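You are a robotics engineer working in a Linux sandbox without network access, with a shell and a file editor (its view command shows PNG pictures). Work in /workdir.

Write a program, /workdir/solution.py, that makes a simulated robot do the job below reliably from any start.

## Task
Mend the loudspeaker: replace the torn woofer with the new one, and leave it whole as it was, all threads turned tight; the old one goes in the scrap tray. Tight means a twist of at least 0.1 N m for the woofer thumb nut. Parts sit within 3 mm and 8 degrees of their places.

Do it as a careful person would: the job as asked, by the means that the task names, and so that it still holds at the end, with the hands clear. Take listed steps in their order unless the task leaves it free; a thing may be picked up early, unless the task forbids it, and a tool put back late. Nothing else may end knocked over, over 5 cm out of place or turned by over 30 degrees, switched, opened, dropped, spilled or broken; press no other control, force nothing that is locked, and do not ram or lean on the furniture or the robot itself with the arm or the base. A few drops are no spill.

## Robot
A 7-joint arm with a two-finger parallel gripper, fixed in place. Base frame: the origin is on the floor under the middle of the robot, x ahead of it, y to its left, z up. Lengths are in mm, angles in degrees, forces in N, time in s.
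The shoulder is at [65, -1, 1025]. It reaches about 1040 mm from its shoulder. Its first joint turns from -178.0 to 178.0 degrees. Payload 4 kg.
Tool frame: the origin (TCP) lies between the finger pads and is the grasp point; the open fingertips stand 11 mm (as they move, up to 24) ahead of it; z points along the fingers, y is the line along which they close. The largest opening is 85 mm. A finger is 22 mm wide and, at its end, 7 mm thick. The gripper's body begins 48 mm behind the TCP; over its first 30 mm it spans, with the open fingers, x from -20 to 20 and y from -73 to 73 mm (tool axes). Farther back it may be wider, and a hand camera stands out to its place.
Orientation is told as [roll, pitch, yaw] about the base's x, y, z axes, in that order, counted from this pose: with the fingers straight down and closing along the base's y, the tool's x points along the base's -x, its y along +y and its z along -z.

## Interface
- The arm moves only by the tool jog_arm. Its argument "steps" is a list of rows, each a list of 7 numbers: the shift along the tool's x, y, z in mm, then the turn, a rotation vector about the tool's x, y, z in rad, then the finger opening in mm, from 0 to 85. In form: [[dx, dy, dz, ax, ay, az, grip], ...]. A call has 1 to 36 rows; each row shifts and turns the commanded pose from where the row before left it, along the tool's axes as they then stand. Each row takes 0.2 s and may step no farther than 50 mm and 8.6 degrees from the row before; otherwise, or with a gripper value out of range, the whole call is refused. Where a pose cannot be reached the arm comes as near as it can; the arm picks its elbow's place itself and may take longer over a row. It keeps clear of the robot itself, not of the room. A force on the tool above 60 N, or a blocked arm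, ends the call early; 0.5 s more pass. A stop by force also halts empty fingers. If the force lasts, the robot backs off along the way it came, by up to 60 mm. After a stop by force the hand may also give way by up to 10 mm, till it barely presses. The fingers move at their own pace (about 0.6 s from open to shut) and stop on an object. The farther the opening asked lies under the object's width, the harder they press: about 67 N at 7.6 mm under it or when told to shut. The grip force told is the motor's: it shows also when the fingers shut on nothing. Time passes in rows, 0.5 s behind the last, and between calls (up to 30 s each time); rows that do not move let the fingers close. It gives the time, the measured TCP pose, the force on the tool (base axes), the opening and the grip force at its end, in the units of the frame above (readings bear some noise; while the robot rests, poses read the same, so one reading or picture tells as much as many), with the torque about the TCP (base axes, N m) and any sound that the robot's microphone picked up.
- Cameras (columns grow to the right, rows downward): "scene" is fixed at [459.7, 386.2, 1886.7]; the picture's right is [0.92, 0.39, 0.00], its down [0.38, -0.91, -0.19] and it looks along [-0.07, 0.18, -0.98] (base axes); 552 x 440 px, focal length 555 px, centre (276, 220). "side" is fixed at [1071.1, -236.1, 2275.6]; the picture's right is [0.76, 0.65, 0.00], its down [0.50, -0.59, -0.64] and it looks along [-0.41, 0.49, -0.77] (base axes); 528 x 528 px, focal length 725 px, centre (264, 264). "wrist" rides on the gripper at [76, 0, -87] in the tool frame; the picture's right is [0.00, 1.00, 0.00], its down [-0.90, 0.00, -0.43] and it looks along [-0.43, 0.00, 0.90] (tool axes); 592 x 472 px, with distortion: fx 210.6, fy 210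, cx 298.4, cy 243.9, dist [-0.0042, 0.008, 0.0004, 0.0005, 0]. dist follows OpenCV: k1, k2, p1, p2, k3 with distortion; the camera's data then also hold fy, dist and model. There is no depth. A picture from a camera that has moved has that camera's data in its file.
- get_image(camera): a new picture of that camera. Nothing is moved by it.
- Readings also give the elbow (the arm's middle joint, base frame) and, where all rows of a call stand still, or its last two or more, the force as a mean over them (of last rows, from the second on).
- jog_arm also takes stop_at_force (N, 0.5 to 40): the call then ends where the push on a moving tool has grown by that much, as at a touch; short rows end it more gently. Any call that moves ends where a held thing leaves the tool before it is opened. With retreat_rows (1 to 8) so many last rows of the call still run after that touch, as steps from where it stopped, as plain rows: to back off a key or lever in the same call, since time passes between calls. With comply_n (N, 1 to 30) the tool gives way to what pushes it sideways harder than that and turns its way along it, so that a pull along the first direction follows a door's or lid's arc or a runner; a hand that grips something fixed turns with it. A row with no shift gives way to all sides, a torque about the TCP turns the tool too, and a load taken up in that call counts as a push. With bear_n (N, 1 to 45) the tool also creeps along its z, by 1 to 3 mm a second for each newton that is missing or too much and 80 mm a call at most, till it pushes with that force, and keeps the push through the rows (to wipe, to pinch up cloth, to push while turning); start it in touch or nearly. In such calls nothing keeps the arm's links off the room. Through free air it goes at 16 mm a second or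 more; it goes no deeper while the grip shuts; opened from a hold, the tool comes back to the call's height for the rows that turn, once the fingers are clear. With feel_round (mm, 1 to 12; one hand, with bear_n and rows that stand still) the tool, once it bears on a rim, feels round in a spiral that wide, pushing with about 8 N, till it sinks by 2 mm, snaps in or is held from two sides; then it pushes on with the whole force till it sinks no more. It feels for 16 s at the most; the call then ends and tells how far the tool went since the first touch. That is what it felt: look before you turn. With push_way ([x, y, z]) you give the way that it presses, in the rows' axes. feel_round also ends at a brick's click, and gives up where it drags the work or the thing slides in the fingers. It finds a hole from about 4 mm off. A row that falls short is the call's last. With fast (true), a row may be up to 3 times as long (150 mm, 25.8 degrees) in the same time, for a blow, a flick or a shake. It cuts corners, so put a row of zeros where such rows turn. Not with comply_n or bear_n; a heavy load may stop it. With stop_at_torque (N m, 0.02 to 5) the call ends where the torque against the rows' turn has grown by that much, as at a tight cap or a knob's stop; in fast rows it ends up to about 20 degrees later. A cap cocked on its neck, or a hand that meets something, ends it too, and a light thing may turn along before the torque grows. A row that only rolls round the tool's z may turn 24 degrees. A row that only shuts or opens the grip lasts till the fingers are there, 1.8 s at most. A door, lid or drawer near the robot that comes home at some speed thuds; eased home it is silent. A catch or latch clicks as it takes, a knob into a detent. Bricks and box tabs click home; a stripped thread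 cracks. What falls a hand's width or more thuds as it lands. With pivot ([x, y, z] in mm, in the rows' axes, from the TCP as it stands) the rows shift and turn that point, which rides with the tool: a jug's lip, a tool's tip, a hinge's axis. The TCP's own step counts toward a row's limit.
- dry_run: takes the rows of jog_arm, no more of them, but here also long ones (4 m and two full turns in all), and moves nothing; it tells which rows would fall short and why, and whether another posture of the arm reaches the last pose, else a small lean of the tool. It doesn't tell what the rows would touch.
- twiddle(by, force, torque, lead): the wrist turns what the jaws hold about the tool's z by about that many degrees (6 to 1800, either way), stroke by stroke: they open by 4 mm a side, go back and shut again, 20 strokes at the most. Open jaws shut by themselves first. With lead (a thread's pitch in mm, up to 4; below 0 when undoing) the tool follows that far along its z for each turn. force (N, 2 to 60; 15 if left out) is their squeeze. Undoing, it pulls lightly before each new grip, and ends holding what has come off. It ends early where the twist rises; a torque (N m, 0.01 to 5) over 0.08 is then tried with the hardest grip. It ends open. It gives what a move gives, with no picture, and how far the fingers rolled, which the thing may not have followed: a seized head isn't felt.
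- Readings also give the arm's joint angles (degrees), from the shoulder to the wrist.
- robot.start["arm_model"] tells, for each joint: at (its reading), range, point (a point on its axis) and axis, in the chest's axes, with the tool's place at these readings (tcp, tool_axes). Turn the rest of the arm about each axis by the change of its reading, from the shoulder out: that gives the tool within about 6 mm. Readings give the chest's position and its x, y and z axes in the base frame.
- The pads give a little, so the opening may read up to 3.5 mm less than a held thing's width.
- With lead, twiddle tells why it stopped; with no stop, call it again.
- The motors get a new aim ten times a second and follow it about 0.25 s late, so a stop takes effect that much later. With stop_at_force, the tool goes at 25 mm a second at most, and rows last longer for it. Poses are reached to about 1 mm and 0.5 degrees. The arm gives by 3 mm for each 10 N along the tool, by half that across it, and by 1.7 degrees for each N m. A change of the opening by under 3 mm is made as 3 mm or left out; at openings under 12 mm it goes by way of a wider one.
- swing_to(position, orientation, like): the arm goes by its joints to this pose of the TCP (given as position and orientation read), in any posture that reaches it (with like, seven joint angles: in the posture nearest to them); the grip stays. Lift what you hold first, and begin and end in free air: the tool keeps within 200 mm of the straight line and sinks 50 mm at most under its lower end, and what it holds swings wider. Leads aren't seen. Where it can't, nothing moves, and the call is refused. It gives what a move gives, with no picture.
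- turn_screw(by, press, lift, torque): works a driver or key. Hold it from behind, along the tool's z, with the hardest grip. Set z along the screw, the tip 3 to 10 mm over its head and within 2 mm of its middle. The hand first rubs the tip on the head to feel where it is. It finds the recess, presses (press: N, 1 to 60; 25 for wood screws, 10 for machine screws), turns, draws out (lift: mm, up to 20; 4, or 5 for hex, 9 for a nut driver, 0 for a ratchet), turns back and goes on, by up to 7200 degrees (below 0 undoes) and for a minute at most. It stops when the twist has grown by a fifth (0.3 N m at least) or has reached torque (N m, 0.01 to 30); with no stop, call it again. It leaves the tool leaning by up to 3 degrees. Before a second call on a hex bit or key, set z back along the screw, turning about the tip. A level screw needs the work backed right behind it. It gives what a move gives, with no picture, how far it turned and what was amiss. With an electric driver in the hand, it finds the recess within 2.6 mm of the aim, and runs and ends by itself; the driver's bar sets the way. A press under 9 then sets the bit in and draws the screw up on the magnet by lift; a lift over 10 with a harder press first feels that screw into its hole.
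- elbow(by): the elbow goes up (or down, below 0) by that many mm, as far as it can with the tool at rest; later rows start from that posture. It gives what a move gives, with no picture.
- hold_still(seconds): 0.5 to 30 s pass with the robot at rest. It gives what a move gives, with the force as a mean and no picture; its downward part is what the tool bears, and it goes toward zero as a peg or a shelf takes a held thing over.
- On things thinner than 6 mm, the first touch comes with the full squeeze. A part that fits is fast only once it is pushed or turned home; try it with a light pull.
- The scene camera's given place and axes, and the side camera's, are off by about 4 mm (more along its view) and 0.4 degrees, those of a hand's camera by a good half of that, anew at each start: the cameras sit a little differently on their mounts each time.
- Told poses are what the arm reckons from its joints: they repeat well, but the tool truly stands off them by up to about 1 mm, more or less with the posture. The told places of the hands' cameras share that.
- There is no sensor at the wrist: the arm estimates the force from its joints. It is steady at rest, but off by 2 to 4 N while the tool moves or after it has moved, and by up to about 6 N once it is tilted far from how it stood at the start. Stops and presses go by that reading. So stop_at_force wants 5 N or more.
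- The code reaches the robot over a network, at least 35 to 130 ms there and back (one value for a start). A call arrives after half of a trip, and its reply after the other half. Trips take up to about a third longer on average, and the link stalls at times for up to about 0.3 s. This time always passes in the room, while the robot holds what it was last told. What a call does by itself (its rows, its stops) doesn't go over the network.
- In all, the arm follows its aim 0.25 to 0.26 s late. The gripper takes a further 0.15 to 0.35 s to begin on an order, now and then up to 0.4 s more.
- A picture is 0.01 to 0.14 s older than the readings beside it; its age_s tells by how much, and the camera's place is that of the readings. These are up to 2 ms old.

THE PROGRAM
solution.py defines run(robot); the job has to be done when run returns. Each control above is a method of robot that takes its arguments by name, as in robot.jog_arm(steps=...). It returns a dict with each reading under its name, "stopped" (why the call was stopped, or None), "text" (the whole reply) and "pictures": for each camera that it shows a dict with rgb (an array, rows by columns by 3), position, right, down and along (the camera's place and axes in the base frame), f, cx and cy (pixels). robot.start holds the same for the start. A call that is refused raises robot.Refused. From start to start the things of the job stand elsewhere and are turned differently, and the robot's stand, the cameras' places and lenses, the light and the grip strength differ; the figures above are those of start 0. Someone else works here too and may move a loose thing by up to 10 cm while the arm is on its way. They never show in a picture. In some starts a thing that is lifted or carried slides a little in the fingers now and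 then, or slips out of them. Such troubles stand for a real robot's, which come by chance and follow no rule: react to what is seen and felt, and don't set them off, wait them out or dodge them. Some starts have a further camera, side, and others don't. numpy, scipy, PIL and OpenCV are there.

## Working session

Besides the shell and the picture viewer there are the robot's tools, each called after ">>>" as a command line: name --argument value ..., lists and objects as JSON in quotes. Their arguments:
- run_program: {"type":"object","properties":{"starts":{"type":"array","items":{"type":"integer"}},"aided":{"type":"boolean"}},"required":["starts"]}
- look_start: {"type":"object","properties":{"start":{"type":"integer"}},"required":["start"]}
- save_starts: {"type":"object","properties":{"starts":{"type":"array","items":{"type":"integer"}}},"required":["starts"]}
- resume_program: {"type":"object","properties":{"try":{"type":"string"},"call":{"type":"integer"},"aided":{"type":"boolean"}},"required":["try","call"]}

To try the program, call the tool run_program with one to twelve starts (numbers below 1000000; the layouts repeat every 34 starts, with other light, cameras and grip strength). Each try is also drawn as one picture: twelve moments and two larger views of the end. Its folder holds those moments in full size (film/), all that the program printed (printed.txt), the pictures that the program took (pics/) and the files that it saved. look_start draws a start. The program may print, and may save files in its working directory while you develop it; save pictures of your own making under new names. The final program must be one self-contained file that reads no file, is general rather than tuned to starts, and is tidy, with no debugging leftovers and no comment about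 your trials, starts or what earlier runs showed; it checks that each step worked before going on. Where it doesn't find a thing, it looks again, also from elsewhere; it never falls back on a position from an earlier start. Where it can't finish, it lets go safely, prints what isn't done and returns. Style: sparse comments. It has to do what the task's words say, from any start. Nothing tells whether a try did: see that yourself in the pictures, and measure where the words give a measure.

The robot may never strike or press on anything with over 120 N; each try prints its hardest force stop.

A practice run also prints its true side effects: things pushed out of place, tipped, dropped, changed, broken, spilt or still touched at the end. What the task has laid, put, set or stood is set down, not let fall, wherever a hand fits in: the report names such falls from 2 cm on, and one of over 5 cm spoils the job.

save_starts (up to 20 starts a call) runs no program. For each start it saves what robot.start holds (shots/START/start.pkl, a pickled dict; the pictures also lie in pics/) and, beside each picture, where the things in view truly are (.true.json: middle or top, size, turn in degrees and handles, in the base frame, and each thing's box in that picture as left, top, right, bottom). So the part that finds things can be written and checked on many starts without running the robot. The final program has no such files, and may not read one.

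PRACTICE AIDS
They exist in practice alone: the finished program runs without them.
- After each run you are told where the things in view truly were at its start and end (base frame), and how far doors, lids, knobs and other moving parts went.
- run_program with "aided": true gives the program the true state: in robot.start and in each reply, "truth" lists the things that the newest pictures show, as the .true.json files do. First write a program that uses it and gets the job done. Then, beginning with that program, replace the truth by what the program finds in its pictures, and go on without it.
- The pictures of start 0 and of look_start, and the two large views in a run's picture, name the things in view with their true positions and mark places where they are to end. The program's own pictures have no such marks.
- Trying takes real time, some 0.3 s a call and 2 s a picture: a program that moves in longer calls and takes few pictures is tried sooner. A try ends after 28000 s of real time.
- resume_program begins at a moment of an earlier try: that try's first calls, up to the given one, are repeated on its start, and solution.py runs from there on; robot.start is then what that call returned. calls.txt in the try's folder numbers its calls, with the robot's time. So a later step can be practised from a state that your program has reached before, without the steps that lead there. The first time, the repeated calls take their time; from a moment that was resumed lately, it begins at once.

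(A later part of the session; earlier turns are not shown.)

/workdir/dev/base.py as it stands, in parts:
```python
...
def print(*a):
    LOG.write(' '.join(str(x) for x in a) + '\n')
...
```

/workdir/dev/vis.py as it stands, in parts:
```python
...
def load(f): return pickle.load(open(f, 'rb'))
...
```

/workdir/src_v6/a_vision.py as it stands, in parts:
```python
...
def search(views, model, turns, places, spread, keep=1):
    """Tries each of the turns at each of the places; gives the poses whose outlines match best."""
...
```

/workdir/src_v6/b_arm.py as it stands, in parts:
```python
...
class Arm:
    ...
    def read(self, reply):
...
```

View /workdir/runs/027_start2045/film.png

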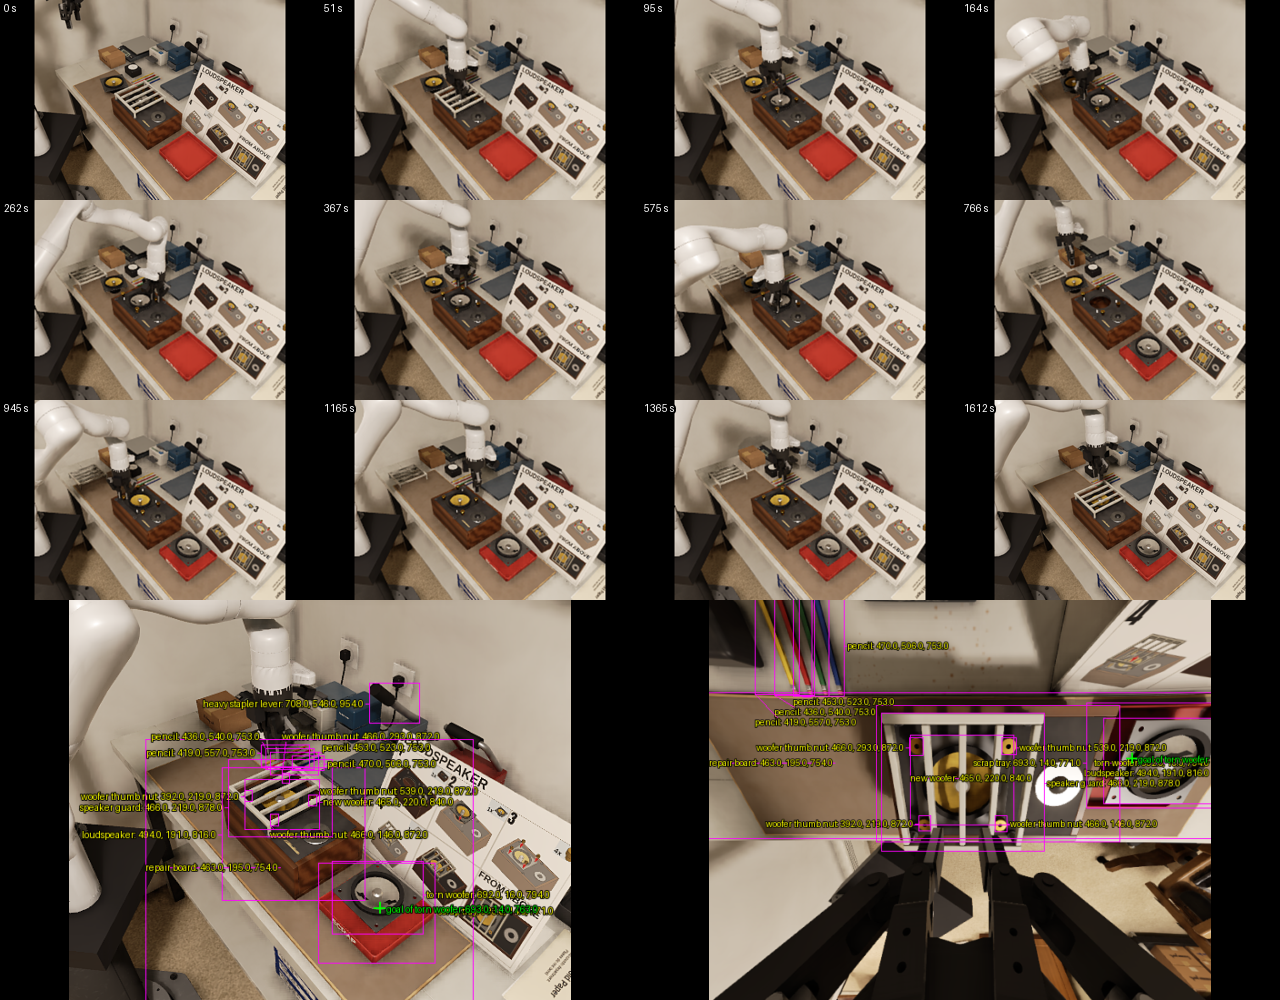

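>>> run_program --starts '[2059,2061,2062,2063,2064,2066,2067,2068,2069,2071,2072,2077]'

```text
start 2059: the program ran to its end; ended at 1614 s after 577 calls; force stops 0; side effects: none; picture: runs/028_start2059/film.png
truly, at the start (base frame, mm): new woofer middle [434.0, 470.0, 790.0], turned 23.0 degrees; woofer thumb nut middle [535.0, 290.0, 872.0], turned -45.0 degrees; woofer thumb nut middle [608.0, 364.0, 872.0], turned -45.0 degrees; woofer thumb nut middle [608.0, 216.0, 872.0], turned -45.0 degrees; woofer thumb nut middle [682.0, 290.0, 872.0], turned -45.0 degrees; speaker guard middle [608.0, 290.0, 878.0], turned -45.0 degrees; torn woofer middle [608.0, 290.0, 840.0], turned -45.0 degrees; scrap tray top [834.0, 85.0, 763.0], turned -45.0 degrees
truly, at the end (base frame, mm): new woofer middle [609.0, 289.0, 840.0], turned 45.0 degrees; woofer thumb nut middle [536.0, 290.0, 872.0], turned -148.0 degrees; woofer thumb nut middle [609.0, 364.0, 872.0], turned -66.0 degrees; woofer thumb nut middle [609.0, 217.0, 872.0], turned 149.0 degrees; woofer thumb nut middle [683.0, 290.0, 872.0], turned -40.0 degrees; speaker guard middle [609.0, 290.0, 878.0], turned -45.0 degrees; torn woofer middle [837.0, 84.0, 794.0], turned -46.0 degrees; scrap tray top [835.0, 85.0, 763.0], turned -45.0 degrees; loudspeaker middle [637.0, 262.0, 816.0], turned -45.0 degrees; repair board middle [605.0, 265.0, 754.0], turned -45.0 degrees; pencil middle [612.0, 576.0, 753.0], turned -45.0 degrees; scrap tray middle [835.0, 85.0, 771.0], turned -45.0 degrees; pencil middle [595.0, 593.0, 753.0], turned -45.0 degrees; heavy stapler lever middle [850.0, 617.0, 954.0], turned to -0.0 degrees (shut 0.0, open 32.0); pencil middle [578.0, 610.0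, 753.0], turned -45.0 degrees; pencil middle [561.0, 627.0, 753.0], turned -45.0 degrees
truly, parts that move: heavy stapler lever turns from 0 (shut) to 32 (open) degrees: -0 at the start, -0 to -0 on the way, -0 at the end; label printer print key slides from 0 (shut) to 3 (open) mm: -0 at the start, -0 to -0 on the way, -0 at the end; postal scale tare key slides from 0 (shut) to 3 (open) mm: -0 at the start, -0 to -0 on the way, -0 at the end; postal scale power key slides from 0 (shut) to 3 (open) mm: -0 at the start, -0 to -0 on the way, -0 at the end; hole punch lever turns from 0 (shut) to 34 (open) degrees: -0 at the start, -0 to -0 on the way, -0 at the end; adding machine power key slides from 0 (shut) to 3 (open) mm: -0 at the start, -0 to -0 on the way, -0 at the end
The loudspeaker is mended.

start 2061: the program ran to its end; ended at 1649 s after 571 calls; force stops 0; side effects: none; picture: runs/028_start2061/film.png
truly, at the start (base frame, mm): new woofer middle [365.0, 424.0, 790.0], turned -71.0 degrees; woofer thumb nut middle [499.0, 325.0, 872.0], turned -45.0 degrees; woofer thumb nut middle [573.0, 399.0, 872.0], turned -45.0 degrees; woofer thumb nut middle [573.0, 252.0, 872.0], turned -45.0 degrees; woofer thumb nut middle [646.0, 325.0, 872.0], turned -45.0 degrees; speaker guard middle [573.0, 325.0, 878.0], turned -45.0 degrees; torn woofer middle [573.0, 325.0, 840.0], turned -45.0 degrees; scrap tray top [799.0, 120.0, 763.0], turned -45.0 degrees
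truly, at the end (base frame, mm): new woofer middle [573.0, 325.0, 840.0], turned -45.0 degrees; woofer thumb nut middle [499.0, 326.0, 872.0], turned -149.0 degrees; woofer thumb nut middle [573.0, 399.0, 872.0], turned -46.0 degrees; woofer thumb nut middle [573.0, 252.0, 872.0], turned -139.0 degrees; woofer thumb nut middle [646.0, 325.0, 872.0], turned -42.0 degrees; speaker guard middle [573.0, 326.0, 878.0], turned -45.0 degrees; torn woofer middle [801.0, 123.0, 794.0], turned -46.0 degrees; scrap tray top [799.0, 120.0, 763.0], turned -45.0 degrees; loudspeaker middle [601.0, 297.0, 816.0], turned -45.0 degrees; repair board middle [569.0, 301.0, 754.0], turned -45.0 degrees; pencil middle [576.0, 612.0, 753.0], turned -45.0 degrees; scrap tray middle [799.0, 120.0, 771.0], turned -45.0 degrees; pencil middle [559.0, 629.0, 753.0], turned -45.0 degrees; heavy stapler lever middle [814.0, 652.0, 954.0], turned to -0.0 degrees (shut 0.0, open 32.0); pencil middle [542.0, 646.0, 753.0], turned -45.0 degrees; pencil middle [525.0, 663.0, 753.0], turned -45.0 degrees
truly, parts that move: heavy stapler lever turns from 0 (shut) to 32 (open) degrees: -0 at the start, -0 to -0 on the way, -0 at the end; label printer print key slides from 0 (shut) to 3 (open) mm: -0 at the start, -0 to -0 on the way, -0 at the end; postal scale tare key slides from 0 (shut) to 3 (open) mm: -0 at the start, -0 to -0 on the way, -0 at the end; postal scale power key slides from 0 (shut) to 3 (open) mm: -0 at the start, -0 to -0 on the way, -0 at the end; hole punch lever turns from 0 (shut) to 34 (open) degrees: -0 at the start, -0 to -0 on the way, -0 at the end; hole punch chad tray slides from 0 (shut) to 120 (open) mm: 0 at the start, 0 to 0 on the way, 0 at the end
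The loudspeaker is mended.

start 2062: the program ran to its end; ended at 1531 s after 568 calls; force stops 0; side effects: none; picture: runs/028_start2062/film.png
truly, at the start (base frame, mm): new woofer middle [10.0, 427.0, 790.0], turned 118.0 degrees; woofer thumb nut middle [173.0, 433.0, 872.0], turned 0.0 degrees; woofer thumb nut middle [173.0, 537.0, 872.0], turned 0.0 degrees; woofer thumb nut middle [277.0, 433.0, 872.0], turned 0.0 degrees; woofer thumb nut middle [277.0, 537.0, 872.0], turned 0.0 degrees; speaker guard middle [225.0, 485.0, 878.0], turned 0.0 degrees; torn woofer middle [225.0, 485.0, 840.0], turned 0.0 degrees; scrap tray top [530.0, 500.0, 763.0], turned 0.0 degrees
truly, at the end (base frame, mm): new woofer middle [224.0, 485.0, 840.0], turned 90.0 degrees; woofer thumb nut middle [172.0, 433.0, 872.0], turned -14.0 degrees; woofer thumb nut middle [172.0, 537.0, 872.0], turned 6.0 degrees; woofer thumb nut middle [276.0, 433.0, 872.0], turned -25.0 degrees; woofer thumb nut middle [276.0, 537.0, 872.0], turned -4.0 degrees; speaker guard middle [224.0, 485.0, 878.0], turned 0.0 degrees; torn woofer middle [529.0, 502.0, 794.0], turned 0.0 degrees; scrap tray top [530.0, 500.0, 763.0], turned 0.0 degrees; loudspeaker middle [264.0, 485.0, 816.0], turned 0.0 degrees; repair board middle [240.0, 465.0, 754.0], turned 0.0 degrees; pencil middle [25.0, 690.0, 753.0], turned 0.0 degrees; scrap tray middle [530.0, 500.0, 771.0], turned 0.0 degrees; pencil middle [1.0, 690.0, 753.0], turned 0.0 degrees; heavy stapler lever middle [165.0, 887.0, 954.0], turned to -0.0 degrees (shut 0.0, open 32.0); pencil middle [-23.0, 690.0, 753.0], turned 0.0 degrees; pencil middle [-47.0, 690.0, 753.0], turned 0.0 degrees
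truly, parts that move: heavy stapler lever turns from 0 (shut) to 32 (open) degrees: -0 at the start, -0 to -0 on the way, -0 at the end; label printer print key slides from 0 (shut) to 3 (open) mm: -0 at the start, -0 to -0 on the way, -0 at the end; postal scale tare key slides from 0 (shut) to 3 (open) mm: -0 at the start, -0 to -0 on the way, -0 at the end; postal scale power key slides from 0 (shut) to 3 (open) mm: -0 at the start, -0 to -0 on the way, -0 at the end; hole punch lever turns from 0 (shut) to 34 (open) degrees: -0 at the start, -0 to -0 on the way, -0 at the end; adding machine zero key slides from 0 (shut) to 3 (open) mm: -0 at the start, -0 to -0 on the way, -0 at the end; adding machine total key slides from 0 (shut) to 3 (open) mm: -0 at the start, -0 to -0 on the way, -0 at the end; adding machine one key slides from 0 (shut) to 3 (open) mm: -0 at the start, -0 to -0 on the way, -0 at the end
The loudspeaker is mended.

start 2063: the program ran to its end; ended at 1506 s after 573 calls; force stops 0; side effects: none; picture: runs/028_start2063/film.png
truly, at the start (base frame, mm): new woofer middle [87.0, 522.0, 790.0], turned -61.0 degrees; woofer thumb nut middle [273.0, 483.0, 872.0], turned 0.0 degrees; woofer thumb nut middle [377.0, 483.0, 872.0], turned 0.0 degrees; woofer thumb nut middle [377.0, 587.0, 872.0], turned 0.0 degrees; speaker guard middle [325.0, 535.0, 878.0], turned 0.0 degrees; torn woofer middle [325.0, 535.0, 840.0], turned 0.0 degrees; scrap tray top [630.0, 550.0, 763.0], turned 0.0 degrees
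truly, at the end (base frame, mm): new woofer middle [325.0, 535.0, 840.0], turned -90.0 degrees; woofer thumb nut middle [273.0, 483.0, 872.0], turned -7.0 degrees; woofer thumb nut middle [273.0, 587.0, 872.0], turned -10.0 degrees; woofer thumb nut middle [377.0, 483.0, 872.0], turned -7.0 degrees; woofer thumb nut middle [377.0, 587.0, 872.0], turned -11.0 degrees; speaker guard middle [325.0, 535.0, 878.0], turned 0.0 degrees; torn woofer middle [629.0, 550.0, 794.0], turned 0.0 degrees; scrap tray top [630.0, 550.0, 763.0], turned 0.0 degrees; loudspeaker middle [365.0, 535.0, 816.0], turned 0.0 degrees; repair board middle [340.0, 515.0, 754.0], turned 0.0 degrees; pencil middle [125.0, 740.0, 753.0], turned 0.0 degrees; scrap tray middle [630.0, 550.0, 771.0], turned 0.0 degrees; pencil middle [101.0, 740.0, 753.0], turned 0.0 degrees; heavy stapler lever middle [265.0, 937.0, 954.0], turned to -0.0 degrees (shut 0.0, open 32.0); pencil middle [77.0, 740.0, 753.0], turned 0.0 degrees; pencil middle [53.0, 740.0, 753.0], turned 0.0 degrees
truly, parts that move: heavy stapler lever turns from 0 (shut) to 32 (open) degrees: -0 at the start, -0 to -0 on the way, -0 at the end; label printer print key slides from 0 (shut) to 3 (open) mm: -0 at the start, -0 to -0 on the way, -0 at the end; postal scale tare key slides from 0 (shut) to 3 (open) mm: -0 at the start, -0 to -0 on the way, -0 at the end; postal scale power key slides from 0 (shut) to 3 (open) mm: -0 at the start, -0 to -0 on the way, -0 at the end; hole punch lever turns from 0 (shut) to 34 (open) degrees: -0 at the start, -0 to -0 on the way, -0 at the end; hole punch chad tray slides from 0 (shut) to 120 (open) mm: 0 at the start, 0 to 0 on the way, 0 at the end; adding machine power key slides from 0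 (shut) to 3 (open) mm: -0 at the start, -0 to -0 on the way, -0 at the end
The loudspeaker is mended.

start 2064: the program ran to its end; ended at 1504 s after 569 calls; force stops 0; side effects: none; picture: runs/028_start2064/film.png
truly, at the start (base frame, mm): new woofer middle [416.0, 463.0, 790.0], turned 154.0 degrees; woofer thumb nut middle [464.0, 290.0, 872.0], turned -45.0 degrees; woofer thumb nut middle [537.0, 364.0, 872.0], turned -45.0 degrees; woofer thumb nut middle [537.0, 216.0, 872.0], turned -45.0 degrees; woofer thumb nut middle [611.0, 290.0, 872.0], turned -45.0 degrees; speaker guard middle [537.0, 290.0, 878.0], turned -45.0 degrees; torn woofer middle [537.0, 290.0, 840.0], turned -45.0 degrees; scrap tray top [764.0, 85.0, 763.0], turned -45.0 degrees; loudspeaker middle [566.0, 262.0, 816.0], turned -45.0 degrees; repair board middle [534.0, 265.0, 754.0], turned -45.0 degrees; scrap tray middle [764.0, 85.0, 771.0], turned -45.0 degrees
truly, at the end (base frame, mm): new woofer middle [536.0, 289.0, 840.0], turned 135.0 degrees; woofer thumb nut middle [462.0, 289.0, 872.0], turned -124.0 degrees; woofer thumb nut middle [536.0, 363.0, 872.0], turned -61.0 degrees; woofer thumb nut middle [536.0, 216.0, 872.0], turned -155.0 degrees; woofer thumb nut middle [610.0, 289.0, 872.0], turned -52.0 degrees; speaker guard middle [536.0, 289.0, 878.0], turned -45.0 degrees; torn woofer middle [764.0, 87.0, 794.0], turned -45.0 degrees; scrap tray top [763.0, 85.0, 763.0], turned -45.0 degrees; loudspeaker middle [564.0, 261.0, 816.0], turned -45.0 degrees; repair board middle [533.0, 265.0, 754.0], turned -45.0 degrees; pencil middle [541.0, 576.0, 753.0], turned -45.0 degrees; scrap tray middle [763.0, 85.0, 771.0], turned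 -45.0 degrees; pencil middle [524.0, 593.0, 753.0], turned -45.0 degrees; heavy stapler lever middle [779.0, 617.0, 954.0], turned to -0.0 degrees (shut 0.0, open 32.0); pencil middle [507.0, 610.0, 753.0], turned -45.0 degrees; pencil middle [490.0, 627.0, 753.0], turned -45.0 degrees
truly, parts that move: heavy stapler lever turns from 0 (shut) to 32 (open) degrees: -0 at the start, -0 to -0 on the way, -0 at the end; label printer print key slides from 0 (shut) to 3 (open) mm: -0 at the start, -0 to -0 on the way, -0 at the end; postal scale tare key slides from 0 (shut) to 3 (open) mm: -0 at the start, -0 to -0 on the way, -0 at the end; postal scale power key slides from 0 (shut) to 3 (open) mm: -0 at the start, -0 to -0 on the way, -0 at the end; hole punch lever turns from 0 (shut) to 34 (open) degrees: -0 at the start, -0 to -0 on the way, -0 at the end; adding machine zero key slides from 0 (shut) to 3 (open) mm: -0 at the start, -0 to -0 on the way, -0 at the end; adding machine total key slides from 0 (shut) to 3 (open) mm: -0 at the start, -0 to -0 on the way, -0 at the end; adding machine one key slides from 0 (shut) to 3 (open) mm: -0 at the start, -0 to -0 on the way, -0 at the end
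The loudspeaker is mended.

start 2066: the program ran to its end; ended at 1532 s after 577 calls; force stops 0; side effects: none; picture: runs/028_start2066/film.png
truly, at the start (base frame, mm): new woofer middle [319.0, 436.0, 790.0], turned -146.0 degrees; woofer thumb nut middle [358.0, 255.0, 872.0], turned -45.0 degrees; woofer thumb nut middle [431.0, 328.0, 872.0], turned -45.0 degrees; woofer thumb nut middle [431.0, 181.0, 872.0], turned -45.0 degrees; woofer thumb nut middle [505.0, 255.0, 872.0], turned -45.0 degrees; speaker guard middle [431.0, 255.0, 878.0], turned -45.0 degrees; torn woofer middle [431.0, 255.0, 840.0], turned -45.0 degrees; scrap tray top [658.0, 50.0, 763.0], turned -45.0 degrees; loudspeaker middle [460.0, 226.0, 816.0], turned -45.0 degrees; scrap tray middle [658.0, 50.0, 771.0], turned -45.0 degrees
truly, at the end (base frame, mm): new woofer middle [430.0, 255.0, 840.0], turned -135.0 degrees; woofer thumb nut middle [357.0, 256.0, 872.0], turned 146.0 degrees; woofer thumb nut middle [431.0, 329.0, 872.0], turned 159.0 degrees; woofer thumb nut middle [430.0, 182.0, 872.0], turned 139.0 degrees; woofer thumb nut middle [504.0, 255.0, 872.0], turned 171.0 degrees; speaker guard middle [430.0, 255.0, 878.0], turned -45.0 degrees; torn woofer middle [656.0, 52.0, 794.0], turned -45.0 degrees; scrap tray top [657.0, 50.0, 763.0], turned -45.0 degrees; loudspeaker middle [459.0, 227.0, 816.0], turned -45.0 degrees; repair board middle [427.0, 230.0, 754.0], turned -45.0 degrees; pencil middle [435.0, 541.0, 753.0], turned -45.0 degrees; scrap tray middle [657.0, 50.0, 771.0], turned -45.0 degrees; pencil middle [418.0, 558.0, 753.0], turned -45.0 degrees; pencil middle [401.0, 575.0, 753.0], turned -45.0 degrees; heavy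 stapler lever middle [673.0, 581.0, 954.0], turned to -0.0 degrees (shut 0.0, open 32.0); pencil middle [384.0, 592.0, 753.0], turned -45.0 degrees
truly, parts that move: heavy stapler lever turns from 0 (shut) to 32 (open) degrees: -0 at the start, -0 to -0 on the way, -0 at the end; hole punch lever turns from 0 (shut) to 34 (open) degrees: -0 at the start, -0 to -0 on the way, -0 at the end; adding machine zero key slides from 0 (shut) to 3 (open) mm: -0 at the start, -0 to -0 on the way, -0 at the end; adding machine total key slides from 0 (shut) to 3 (open) mm: -0 at the start, -0 to -0 on the way, -0 at the end; adding machine one key slides from 0 (shut) to 3 (open) mm: -0 at the start, -0 to -0 on the way, -0 at the end; adding machine two key slides from 0 (shut) to 3 (open) mm: -0 at the start, -0 to -0 on the way, -0 at the end; adding machine three key slides from 0 (shut) to 3 (open) mm: -0 at the start, -0 to -0 on the way, -0 at the end
The loudspeaker is mended.

start 2067: the program ran to its end; ended at 1494 s after 562 calls; force stops 0; side effects: none; picture: runs/028_start2067/film.png
truly, at the start (base frame, mm): new woofer middle [720.0, -14.0, 790.0], turned 77.0 degrees; woofer thumb nut middle [583.0, -173.0, 872.0], turned -90.0 degrees; woofer thumb nut middle [687.0, -173.0, 872.0], turned -90.0 degrees; woofer thumb nut middle [583.0, -277.0, 872.0], turned -90.0 degrees; woofer thumb nut middle [687.0, -277.0, 872.0], turned -90.0 degrees; speaker guard middle [635.0, -225.0, 878.0], turned -90.0 degrees; torn woofer middle [635.0, -225.0, 840.0], turned -90.0 degrees; scrap tray top [650.0, -530.0, 763.0], turned -90.0 degrees
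truly, at the end (base frame, mm): new woofer middle [635.0, -225.0, 840.0], turned 90.0 degrees; woofer thumb nut middle [583.0, -173.0, 872.0], turned -112.0 degrees; woofer thumb nut middle [687.0, -173.0, 872.0], turned -107.0 degrees; woofer thumb nut middle [583.0, -277.0, 872.0], turned -108.0 degrees; woofer thumb nut middle [687.0, -277.0, 872.0], turned -107.0 degrees; speaker guard middle [635.0, -225.0, 878.0], turned -90.0 degrees; torn woofer middle [648.0, -529.0, 794.0], turned -90.0 degrees; scrap tray top [650.0, -530.0, 763.0], turned -90.0 degrees; loudspeaker middle [635.0, -265.0, 816.0], turned -90.0 degrees; repair board middle [615.0, -240.0, 754.0], turned -90.0 degrees; pencil middle [840.0, -25.0, 753.0], turned -90.0 degrees; scrap tray middle [650.0, -530.0, 771.0], turned -90.0 degrees; pencil middle [840.0, -1.0, 753.0], turned -90.0 degrees; heavy stapler lever middle [1037.0, -165.0, 954.0], turned to -0.0 degrees (shut 0.0, open 32.0); pencil middle [840.0, 23.0, 753.0], turned -90.0 degrees; pencil middle [840.0, 47.0, 753.0], turned -90.0 degrees
truly, parts that move: heavy stapler lever turns from 0 (shut) to 32 (open) degrees: -0 at the start, -0 to -0 on the way, -0 at the end; label printer print key slides from 0 (shut) to 3 (open) mm: -0 at the start, -0 to -0 on the way, -0 at the end; postal scale tare key slides from 0 (shut) to 3 (open) mm: -0 at the start, -0 to -0 on the way, -0 at the end; postal scale power key slides from 0 (shut) to 3 (open) mm: -0 at the start, -0 to -0 on the way, -0 at the end; hole punch lever turns from 0 (shut) to 34 (open) degrees: -0 at the start, -0 to -0 on the way, -0 at the end; hole punch chad tray slides from 0 (shut) to 120 (open) mm: 0 at the start, 0 to 0 on the way, 0 at the end
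The loudspeaker is mended.

start 2068: the program ran to its end; ended at 1568 s after 600 calls; force stops 0; side effects: none; picture: runs/028_start2068/film.png
truly, at the start (base frame, mm): new woofer middle [34.0, 645.0, 790.0], turned 93.0 degrees; woofer thumb nut middle [173.0, 483.0, 872.0], turned 0.0 degrees; woofer thumb nut middle [173.0, 587.0, 872.0], turned 0.0 degrees; woofer thumb nut middle [277.0, 483.0, 872.0], turned 0.0 degrees; woofer thumb nut middle [277.0, 587.0, 872.0], turned 0.0 degrees; speaker guard middle [225.0, 535.0, 878.0], turned 0.0 degrees; torn woofer middle [225.0, 535.0, 840.0], turned 0.0 degrees; scrap tray top [530.0, 550.0, 763.0], turned 0.0 degrees
truly, at the end (base frame, mm): new woofer middle [226.0, 535.0, 840.0], turned 90.0 degrees; woofer thumb nut middle [174.0, 483.0, 872.0], turned -88.0 degrees; woofer thumb nut middle [174.0, 587.0, 872.0], turned -6.0 degrees; woofer thumb nut middle [278.0, 483.0, 872.0], turned -91.0 degrees; woofer thumb nut middle [278.0, 587.0, 872.0], turned -5.0 degrees; speaker guard middle [226.0, 535.0, 878.0], turned 0.0 degrees; torn woofer middle [529.0, 553.0, 794.0], turned 0.0 degrees; scrap tray top [530.0, 550.0, 763.0], turned 0.0 degrees; loudspeaker middle [266.0, 535.0, 816.0], turned 0.0 degrees; repair board middle [240.0, 515.0, 754.0], turned 0.0 degrees; pencil middle [25.0, 740.0, 753.0], turned 0.0 degrees; scrap tray middle [530.0, 550.0, 771.0], turned 0.0 degrees; pencil middle [1.0, 740.0, 753.0], turned 0.0 degrees; heavy stapler lever middle [165.0, 937.0, 954.0], turned to -0.0 degrees (shut 0.0, open 32.0); pencil middle [-23.0, 740.0, 753.0], turned 0.0 degrees; pencil middle [-47.0, 740.0, 753.0], turned 0.0 degrees
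truly, parts that move: heavy stapler lever turns from 0 (shut) to 32 (open) degrees: -0 at the start, -0 to -0 on the way, -0 at the end; label printer print key slides from 0 (shut) to 3 (open) mm: -0 at the start, -0 to -0 on the way, -0 at the end; postal scale tare key slides from 0 (shut) to 3 (open) mm: -0 at the start, -0 to -0 on the way, -0 at the end; postal scale power key slides from 0 (shut) to 3 (open) mm: -0 at the start, -0 to -0 on the way, -0 at the end; hole punch lever turns from 0 (shut) to 34 (open) degrees: -0 at the start, -0 to -0 on the way, -0 at the end; hole punch chad tray slides from 0 (shut) to 120 (open) mm: 0 at the start, 0 to 0 on the way, 0 at the end; adding machine one key slides from 0 (shut) to 3 (open) mm: -0 at the start, -0 to -0 on the way, -0 at the end; adding machine two key slides from 0 (shut) to 3 (open) mm: -0 at the start, -0 to -0 on the way, -0 at the end
The loudspeaker is mended.

start 2069: the program ran to its end; ended at 1607 s after 609 calls; force stops 0; side effects: none; picture: runs/028_start2069/film.png
truly, at the start (base frame, mm): new woofer middle [33.0, 528.0, 790.0], turned 151.0 degrees; woofer thumb nut middle [223.0, 483.0, 872.0], turned 0.0 degrees; woofer thumb nut middle [223.0, 587.0, 872.0], turned 0.0 degrees; woofer thumb nut middle [327.0, 483.0, 872.0], turned 0.0 degrees; woofer thumb nut middle [327.0, 587.0, 872.0], turned 0.0 degrees; speaker guard middle [275.0, 535.0, 878.0], turned 0.0 degrees; torn woofer middle [275.0, 535.0, 840.0], turned 0.0 degrees; scrap tray top [580.0, 550.0, 763.0], turned 0.0 degrees; loudspeaker middle [315.0, 535.0, 816.0], turned 0.0 degrees
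truly, at the end (base frame, mm): new woofer middle [275.0, 534.0, 840.0], turned -180.0 degrees; woofer thumb nut middle [223.0, 482.0, 872.0], turned -95.0 degrees; woofer thumb nut middle [223.0, 586.0, 872.0], turned -7.0 degrees; woofer thumb nut middle [327.0, 482.0, 872.0], turned -83.0 degrees; woofer thumb nut middle [327.0, 586.0, 872.0], turned -5.0 degrees; speaker guard middle [275.0, 534.0, 878.0], turned 0.0 degrees; torn woofer middle [581.0, 550.0, 794.0], turned 0.0 degrees; scrap tray top [580.0, 550.0, 763.0], turned 0.0 degrees; loudspeaker middle [315.0, 534.0, 816.0], turned 0.0 degrees; repair board middle [290.0, 515.0, 754.0], turned 0.0 degrees; pencil middle [75.0, 740.0, 753.0], turned 0.0 degrees; scrap tray middle [580.0, 550.0, 771.0], turned 0.0 degrees; pencil middle [51.0, 740.0, 753.0], turned 0.0 degrees; heavy stapler lever middle [215.0, 937.0, 954.0], turned to -0.0 degrees (shut 0.0, open 32.0); pencil middle [27.0, 740.0, 753.0], turned 0.0 degrees; pencil middle [3.0, 740.0, 753.0], turned 0.0 degrees
truly, parts that move: heavy stapler lever turns from 0 (shut) to 32 (open) degrees: -0 at the start, -0 to -0 on the way, -0 at the end; label printer print key slides from 0 (shut) to 3 (open) mm: -0 at the start, -0 to -0 on the way, -0 at the end; postal scale tare key slides from 0 (shut) to 3 (open) mm: -0 at the start, -0 to -0 on the way, -0 at the end; postal scale power key slides from 0 (shut) to 3 (open) mm: -0 at the start, -0 to -0 on the way, -0 at the end; hole punch lever turns from 0 (shut) to 34 (open) degrees: -0 at the start, -0 to -0 on the way, -0 at the end; hole punch chad tray slides from 0 (shut) to 120 (open) mm: 0 at the start, 0 to 0 on the way, 0 at the end
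The loudspeaker is mended.

start 2071: the program ran to its end; ended at 1558 s after 569 calls; force stops 0; side effects: none; picture: runs/028_start2071/film.png
truly, at the start (base frame, mm): new woofer middle [-7.0, 580.0, 790.0], turned 5.0 degrees; woofer thumb nut middle [123.0, 433.0, 872.0], turned 0.0 degrees; woofer thumb nut middle [123.0, 537.0, 872.0], turned 0.0 degrees; woofer thumb nut middle [227.0, 433.0, 872.0], turned 0.0 degrees; woofer thumb nut middle [227.0, 537.0, 872.0], turned 0.0 degrees; speaker guard middle [175.0, 485.0, 878.0], turned 0.0 degrees; torn woofer middle [175.0, 485.0, 840.0], turned 0.0 degrees; scrap tray top [480.0, 500.0, 763.0], turned 0.0 degrees; loudspeaker middle [215.0, 485.0, 816.0], turned 0.0 degrees
truly, at the end (base frame, mm): new woofer middle [176.0, 484.0, 840.0], turned 0.0 degrees; woofer thumb nut middle [124.0, 432.0, 872.0], turned -12.0 degrees; woofer thumb nut middle [123.0, 536.0, 872.0], turned -11.0 degrees; woofer thumb nut middle [228.0, 432.0, 872.0], turned -23.0 degrees; woofer thumb nut middle [227.0, 536.0, 872.0], turned -57.0 degrees; speaker guard middle [175.0, 484.0, 878.0], turned 0.0 degrees; torn woofer middle [479.0, 502.0, 794.0], turned 0.0 degrees; scrap tray top [480.0, 500.0, 763.0], turned 0.0 degrees; loudspeaker middle [215.0, 484.0, 816.0], turned 0.0 degrees; repair board middle [190.0, 465.0, 754.0], turned 0.0 degrees; pencil middle [-25.0, 690.0, 753.0], turned 0.0 degrees; scrap tray middle [480.0, 500.0, 771.0], turned 0.0 degrees; pencil middle [-49.0, 690.0, 753.0], turned 0.0 degrees; heavy stapler lever middle [115.0, 887.0, 954.0], turned to -0.0 degrees (shut 0.0, open 32.0); pencil middle [-73.0, 690.0, 753.0], turned 0.0 degrees; speaker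 leaflet middle [525.0, 678.0, 893.0], turned 0.0 degrees
truly, parts that move: heavy stapler lever turns from 0 (shut) to 32 (open) degrees: -0 at the start, -0 to -0 on the way, -0 at the end; label printer print key slides from 0 (shut) to 3 (open) mm: -0 at the start, -0 to -0 on the way, -0 at the end; postal scale tare key slides from 0 (shut) to 3 (open) mm: -0 at the start, -0 to -0 on the way, -0 at the end; postal scale power key slides from 0 (shut) to 3 (open) mm: -0 at the start, -0 to -0 on the way, -0 at the end; hole punch lever turns from 0 (shut) to 34 (open) degrees: -0 at the start, -0 to -0 on the way, -0 at the end; adding machine one key slides from 0 (shut) to 3 (open) mm: -0 at the start, -0 to -0 on the way, -0 at the end; adding machine two key slides from 0 (shut) to 3 (open) mm: -0 at the start, -0 to -0 on the way, -0 at the end; adding machine three key slides from 0 (shut) to 3 (open) mm: -0 at the start, -0 to -0 on the way, -0 at the end
The loudspeaker is mended.

start 2072: the program ran to its end; ended at 1631 s after 600 calls; force stops 0; side effects: none; picture: runs/028_start2072/film.png
truly, at the start (base frame, mm): new woofer middle [449.0, 540.0, 790.0], turned 144.0 degrees; woofer thumb nut middle [499.0, 325.0, 872.0], turned -45.0 degrees; woofer thumb nut middle [573.0, 399.0, 872.0], turned -45.0 degrees; woofer thumb nut middle [573.0, 252.0, 872.0], turned -45.0 degrees; woofer thumb nut middle [646.0, 325.0, 872.0], turned -45.0 degrees; speaker guard middle [573.0, 325.0, 878.0], turned -45.0 degrees; torn woofer middle [573.0, 325.0, 840.0], turned -45.0 degrees; scrap tray top [799.0, 120.0, 763.0], turned -45.0 degrees
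truly, at the end (base frame, mm): new woofer middle [573.0, 324.0, 840.0], turned 135.0 degrees; woofer thumb nut middle [499.0, 325.0, 872.0], turned -124.0 degrees; woofer thumb nut middle [573.0, 398.0, 872.0], turned -54.0 degrees; woofer thumb nut middle [573.0, 251.0, 872.0], turned -60.0 degrees; woofer thumb nut middle [646.0, 325.0, 872.0], turned -53.0 degrees; speaker guard middle [573.0, 325.0, 878.0], turned -45.0 degrees; torn woofer middle [799.0, 123.0, 794.0], turned -45.0 degrees; scrap tray top [799.0, 120.0, 763.0], turned -45.0 degrees; loudspeaker middle [601.0, 297.0, 816.0], turned -45.0 degrees; repair board middle [569.0, 300.0, 754.0], turned -45.0 degrees; pencil middle [576.0, 612.0, 753.0], turned -45.0 degrees; scrap tray middle [799.0, 120.0, 771.0], turned -45.0 degrees; pencil middle [559.0, 629.0, 753.0], turned -45.0 degrees; heavy stapler lever middle [814.0, 652.0, 954.0], turned to -0.0 degrees (shut 0.0, open 32.0); pencil middle [542.0, 646.0, 753.0], turned -45.0 degrees; pencil middle [525.0, 662.0, 753.0], turned -45.0 degrees
truly, parts that move: heavy stapler lever turns from 0 (shut) to 32 (open) degrees: -0 at the start, -0 to -0 on the way, -0 at the end; label printer print key slides from 0 (shut) to 3 (open) mm: -0 at the start, -0 to -0 on the way, -0 at the end; postal scale tare key slides from 0 (shut) to 3 (open) mm: -0 at the start, -0 to -0 on the way, -0 at the end; postal scale power key slides from 0 (shut) to 3 (open) mm: -0 at the start, -0 to -0 on the way, -0 at the end; hole punch lever turns from 0 (shut) to 34 (open) degrees: -0 at the start, -0 to -0 on the way, -0 at the end; hole punch chad tray slides from 0 (shut) to 120 (open) mm: 0 at the start, 0 to 0 on the way, 0 at the end
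The loudspeaker is mended.

start 2077: the program ran to its end; ended at 1572 s after 574 calls; force stops 0; side effects: none; picture: runs/028_start2077/film.png
truly, at the start (base frame, mm): new woofer middle [90.0, 561.0, 790.0], turned 9.0 degrees; woofer thumb nut middle [223.0, 433.0, 872.0], turned 0.0 degrees; woofer thumb nut middle [223.0, 537.0, 872.0], turned 0.0 degrees; woofer thumb nut middle [327.0, 433.0, 872.0], turned 0.0 degrees; woofer thumb nut middle [327.0, 537.0, 872.0], turned 0.0 degrees; speaker guard middle [275.0, 485.0, 878.0], turned 0.0 degrees; torn woofer middle [275.0, 485.0, 840.0], turned 0.0 degrees; scrap tray top [580.0, 500.0, 763.0], turned 0.0 degrees; loudspeaker middle [315.0, 485.0, 816.0], turned 0.0 degrees
truly, at the end (base frame, mm): new woofer middle [276.0, 486.0, 840.0], turned 0.0 degrees; woofer thumb nut middle [223.0, 434.0, 872.0], turned -150.0 degrees; woofer thumb nut middle [223.0, 538.0, 872.0], turned -97.0 degrees; woofer thumb nut middle [327.0, 434.0, 872.0], turned -147.0 degrees; woofer thumb nut middle [327.0, 538.0, 872.0], turned -92.0 degrees; speaker guard middle [275.0, 486.0, 878.0], turned 0.0 degrees; torn woofer middle [580.0, 503.0, 794.0], turned 0.0 degrees; scrap tray top [580.0, 500.0, 763.0], turned 0.0 degrees; loudspeaker middle [315.0, 486.0, 816.0], turned 0.0 degrees; repair board middle [290.0, 465.0, 754.0], turned 0.0 degrees; pencil middle [75.0, 690.0, 753.0], turned 0.0 degrees; scrap tray middle [580.0, 500.0, 771.0], turned 0.0 degrees; pencil middle [51.0, 690.0, 753.0], turned 0.0 degrees; heavy stapler lever middle [215.0, 887.0, 954.0], turned to -0.0 degrees (shut 0.0, open 32.0); pencil middle [27.0, 690.0, 753.0], turned 0.0 degrees; pencil middle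 [3.0, 690.0, 753.0], turned 0.0 degrees
truly, parts that move: heavy stapler lever turns from 0 (shut) to 32 (open) degrees: -0 at the start, -0 to -0 on the way, -0 at the end; label printer print key slides from 0 (shut) to 3 (open) mm: -0 at the start, -0 to -0 on the way, -0 at the end; postal scale tare key slides from 0 (shut) to 3 (open) mm: -0 at the start, -0 to -0 on the way, -0 at the end; hole punch lever turns from 0 (shut) to 34 (open) degrees: -0 at the start, -0 to -0 on the way, -0 at the end; hole punch chad tray slides from 0 (shut) to 120 (open) mm: 0 at the start, 0 to 0 on the way, 0 at the end
The loudspeaker is mended.
```

```bash
cd /workdir && head -c 900 runs/028_start2068/calls.txt; echo; python3 - <<'E'
import glob,re
for f in sorted(glob.glob('runs/028*/calls.txt')):
    L=open(f).read().strip().split('\n')
    tw=[l for l in L if 'twiddle' in l]
    ev=[l[:140] for l in L if re.search('left the tool|thud|crack|dry_run|[Rr]efus',l)]
    print(f.split('/')[1],len(L),'twiddles',len(tw),'pics',sum('get_image' in l for l in L),'bear',sum('bear_n' in l for l in L),'feel',sum('feel_round' in l for l in L),ev[:3])
E
```

```text
1 8.9 s swing_to
2 10.1 s jog_arm
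3 11.2 s hold_still
4 11.3 s get_image
5 13.9 s jog_arm
6 15.0 s hold_still
7 15.1 s get_image
8 19.1 s jog_arm
9 20.2 s hold_still
10 20.3 s get_image
11 22.7 s jog_arm
12 23.8 s hold_still
13 23.9 s get_image
14 26.4 s jog_arm
15 29.1 s jog_arm
16 30.2 s hold_still
17 30.3 s get_image
18 31.1 s jog_arm
19 33.8 s jog_arm
20 35.8 s jog_arm
21 36.9 s hold_still
22 37.0 s get_image
23 38.3 s jog_arm
24 41.1 s jog_arm
25 42.3 s jog_arm
26 43.4 s hold_still
27 43.5 s get_image
28 44.4 s jog_arm
29 45.4 s jog_arm
30 47.2 s jog_arm
31 49.0 s jog_arm
32 50.6 s jog_arm
33 51.8 s jog_arm
34 54.4 s jog_arm
35 55.2 s jog_arm
36 57.2 s jog_arm
37 59.2 s jog_arm
38 62.8 s jog_arm
39 65.1 s jog_arm
40 66.3 s jog_arm
41 67.8 s jog_arm
42 68.6 s jog_arm
43 69.8 s hold_still
44 69.8 s get_image
45 71.1 s jog_arm
46 74.7 s jog_arm
47 76.1 s jog_arm
48 77.2 s hold_still
49
028_start2059 577 twiddles 9 pics 58 bear 0 feel 0 []
028_start2061 571 twiddles 10 pics 58 bear 0 feel 0 []
028_start2062 568 twiddles 8 pics 58 bear 0 feel 0 []
028_start2063 573 twiddles 8 pics 58 bear 0 feel 0 []
028_start2064 569 twiddles 8 pics 58 bear 0 feel 0 []
028_start2066 577 twiddles 8 pics 58 bear 0 feel 0 []
028_start2067 562 twiddles 8 pics 58 bear 0 feel 0 []
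028_start2068 600 twiddles 8 pics 62 bear 0 feel 0 []
028_start2069 609 twiddles 8 pics 63 bear 0 feel 0 []
028_start2071 569 twiddles 8 pics 58 bear 0 feel 0 []
028_start2072 600 twiddles 8 pics 62 bear 0 feel 0 []
028_start2077 574 twiddles 8 pics 58 bear 0 feel 0 []
```

```bash
cd /workdir && python3 - <<'E'
import glob,json,numpy as np,cv2
S={'2062':(225,485,0),'2068':(225,535,0),'2069':(275,535,0),'2072':(573,325,-45)}
def seq(s):
    x,y,a=S[s]; c,n=np.cos(np.radians(a)),np.sin(np.radians(a)); out=[]
    for f in sorted(glob.glob(f'runs/028_start{s}/pics/*_wrist.json')):
        d=json.load(open(f)); p=np.array(d['position'])-[x,y,859]
        out.append((f.split('/')[-1][:3],np.array([c*p[0]+n*p[1],-n*p[0]+c*p[1],p[2]])))
    return out
for s in S:
    print(s,' '.join('%s(%d,%d,%d)'%(k,*p) for k,p in seq(s)[5:]))
E
```

```text
2062 021(-218,49,147) 027(-269,8,146) 033(1,75,165) 052(-408,20,61) 058(-43,-28,163) 064(45,-25,161) 070(1,50,161) 073(1,49,162) 079(-51,23,156) 120(-149,-16,152) 125(0,50,161) 131(54,126,156) 171(9,67,152) 176(0,50,161) 181(-51,126,157) 220(-7,66,154) 225(1,50,162) 230(53,22,155) 264(151,-17,152) 269(291,48,132) 274(241,7,132) 279(46,48,145) 297(304,65,132) 303(254,23,132) 308(349,63,98) 313(1,49,161) 318(-213,-8,146) 323(-264,-50,147) 329(-249,8,89) 338(1,74,180) 341(2,75,133) 351(0,74,139) 356(1,49,162) 361(-149,-18,152) 370(-121,-27,139) 411(-51,22,155) 416(1,49,162) 421(8,67,152) 430(-16,76,139) 471(53,126,156) 476(0,49,161) 481(-5,67,152) 492(19,75,138) 530(-51,125,156) 535(1,49,161) 540(150,-17,153) 549(123,-28,138) 586(52,22,156) 592(0,49,161) 597(-409,-3,132) 602(-459,-46,132) 607(-417,29,59) 616(0,73,161) 627(0,74,165)
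2068 021(-220,49,147) 027(-269,8,147) 033(0,75,165) 054(-388,19,61) 060(-43,-27,161) 066(43,-26,163) 072(0,49,162) 075(1,49,161) 081(-53,22,155) 127(-150,-15,152) 133(0,50,161) 138(52,126,156) 144(4,33,147) 149(100,33,147) 155(52,102,147) 160(50,126,155) 201(9,67,152) 206(0,49,162) 212(-51,125,156) 250(-7,66,154) 255(0,49,162) 260(51,22,156) 295(150,-15,152) 301(290,49,132) 304(229,-4,131) 309(29,33,153) 326(300,62,132) 329(229,-3,132) 334(332,50,106) 339(0,49,163) 344(-191,159,146) 350(-242,117,147) 355(-194,185,89) 366(-1,75,181) 369(-1,74,133) 378(0,73,140) 383(0,50,162) 388(-150,-18,153) 397(-122,-27,138) 435(-51,21,156) 440(1,49,161) 446(7,66,152) 456(-18,76,138) 499(52,126,155) 504(1,49,162) 509(-6,66,153) 518(20,75,138) 556(-51,126,155) 561(0,49,161) 567(151,-16,152) 576(123,-27,139) 615(52,22,155) 620(0,49,161) 625(-390,-4,133) 630(-439,-47,132) 635(-397,28,60) 644(0,74,157) 660(0,75,166)
2069 021(-219,51,146) 028(-269,9,147) 034(0,77,166) 053(-437,21,61) 059(-43,-25,161) 065(44,-25,162) 071(0,51,161) 074(1,50,162) 080(-52,23,155) 124(-149,-14,153) 129(0,50,161) 135(53,127,156) 176(8,68,152) 181(0,50,162) 187(-52,128,155) 224(-7,68,152) 229(0,51,161) 234(52,23,156) 272(150,-16,152) 278(279,39,132) 281(206,-25,132) 286(24,25,155) 303(277,36,130) 306(203,-26,131) 311(328,41,109) 316(0,50,162) 322(-241,44,148) 327(-292,3,147) 332(-204,58,89) 341(1,74,181) 344(2,75,133) 357(0,74,140) 362(0,50,162) 367(-150,-15,152) 377(-124,-26,139) 416(-51,23,156) 421(0,50,161) 426(7,68,152) 435(-18,77,139) 478(52,127,155) 483(0,49,161) 488(-8,67,153) 498(19,75,138) 536(-52,127,157) 541(0,50,161) 546(150,-16,152) 555(124,-27,142) 566(27,-59,147) 572(124,-60,147) 577(75,8,147) 582(148,-11,153) 593(122,-24,138) 630(51,22,155) 635(0,51,161) 640(-438,-5,133) 645(-488,-46,132) 650(-448,26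,61) 659(0,74,158) 670(0,75,166)
2072 021(-221,50,148) 027(-271,8,146) 033(0,76,165) 053(-429,20,61) 060(-43,-24,161) 066(42,-26,161) 072(0,50,162) 075(0,50,161) 081(-52,23,156) 125(-151,-14,151) 130(0,50,162) 135(51,126,156) 174(7,68,153) 180(0,50,162) 185(-52,126,155) 222(-8,67,151) 227(-1,50,162) 233(51,23,155) 266(150,-17,152) 271(284,40,133) 274(218,-20,132) 280(19,27,155) 296(286,43,131) 300(215,-22,132) 305(322,43,109) 310(0,50,162) 315(-239,114,147) 320(-289,72,147) 326(-252,137,90) 335(1,73,181) 338(1,75,134) 347(0,74,140) 352(0,48,161) 358(-151,-16,153) 367(-124,-27,138) 405(-52,22,156) 410(0,49,161) 415(7,69,153) 425(-18,78,137) 467(52,126,156) 472(0,49,162) 478(-8,67,152) 486(18,76,138) 528(-52,126,156) 534(0,49,161) 539(149,-14,153) 548(121,-26,138) 589(51,22,156) 594(0,49,162) 599(-430,0,132) 604(-481,-42,132) 609(-436,25,60) 623(-439,-63,246) 626(-344,-64,247) 629(-391,3,246) 633(-444,11,61) 643(0,74,160) 660(0,75,163)
```

```bash
cd /workdir && python3 - <<'E'
import cv2,numpy as np
rows=[('2068',['138','144','155','160']),('2069',['555','566','577','582']),('2072',['609','623','629','633'])]
W=[]
for s,ks in rows:
    r=[]
    for k in ks:
        im=cv2.imread(f'runs/028_start{s}/pics/{k}_wrist.png'); im=im[40:400,60:540].copy()
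        cv2.putText(im,f'{s} #{k}',(5,20),0,.7,(0,0,255),2); r.append(im)
    W.append(np.hstack(r))
cv2.imwrite('dev/ev.png',np.vstack(W))
E
sed -n 120,140p runs/028_start2068/calls.txt | tr '\n' ';'; echo; sed -n 512,535p runs/028_start2069/calls.txt| tr '\n' ';'; echo;  sed -n 560,582p runs/028_start2072/calls.txt| tr '\n' ';'
```

```text
120 252.1 s hold_still;121 252.2 s get_image;122 253.0 s jog_arm;123 256.4 s jog_arm;124 258.4 s jog_arm;125 259.5 s hold_still;126 259.6 s get_image;127 261.2 s jog_arm;128 262.6 s jog_arm;129 264.2 s jog_arm;130 265.4 s hold_still;131 265.4 s get_image;132 266.3 s jog_arm;133 270.8 s jog_arm;134 271.8 s jog_arm;135 272.6 s jog_arm;136 273.6 s jog_arm;137 274.6 s jog_arm;138 276.4 s jog_arm;139 278.2 s jog_arm;140 284.5 s jog_arm;
512 1370.5 s get_image;513 1371.3 s jog_arm;514 1374.8 s jog_arm;515 1376.8 s jog_arm;516 1378.0 s hold_still;517 1378.1 s get_image;518 1379.7 s jog_arm;519 1381.9 s jog_arm;520 1383.7 s jog_arm;521 1384.8 s hold_still;522 1385.0 s get_image;523 1385.8 s jog_arm;524 1386.9 s jog_arm;525 1388.7 s jog_arm;526 1390.6 s jog_arm;527 1392.4 s jog_arm;528 1393.7 s jog_arm;529 1396.1 s jog_arm;530 1397.0 s jog_arm;531 1398.4 s jog_arm;532 1399.6 s hold_still;533 1399.7 s get_image;534 1400.6 s jog_arm;535 1401.7 s jog_arm;
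560 1549.3 s jog_arm;561 1550.4 s hold_still;562 1550.5 s get_image;563 1556.5 s jog_arm;564 1557.6 s hold_still;565 1557.8 s get_image;566 1561.2 s jog_arm;567 1562.3 s hold_still;568 1562.5 s get_image;569 1580.5 s jog_arm;570 1586.0 s jog_arm;571 1587.2 s hold_still;572 1587.3 s get_image;573 1588.1 s jog_arm;574 1589.1 s jog_arm;575 1591.0 s jog_arm;576 1592.8 s jog_arm;577 1594.0 s jog_arm;578 1596.4 s jog_arm;579 1597.8 s jog_arm;580 1601.7 s jog_arm;581 1602.8 s hold_still;582 1602.9 s get_image;
```

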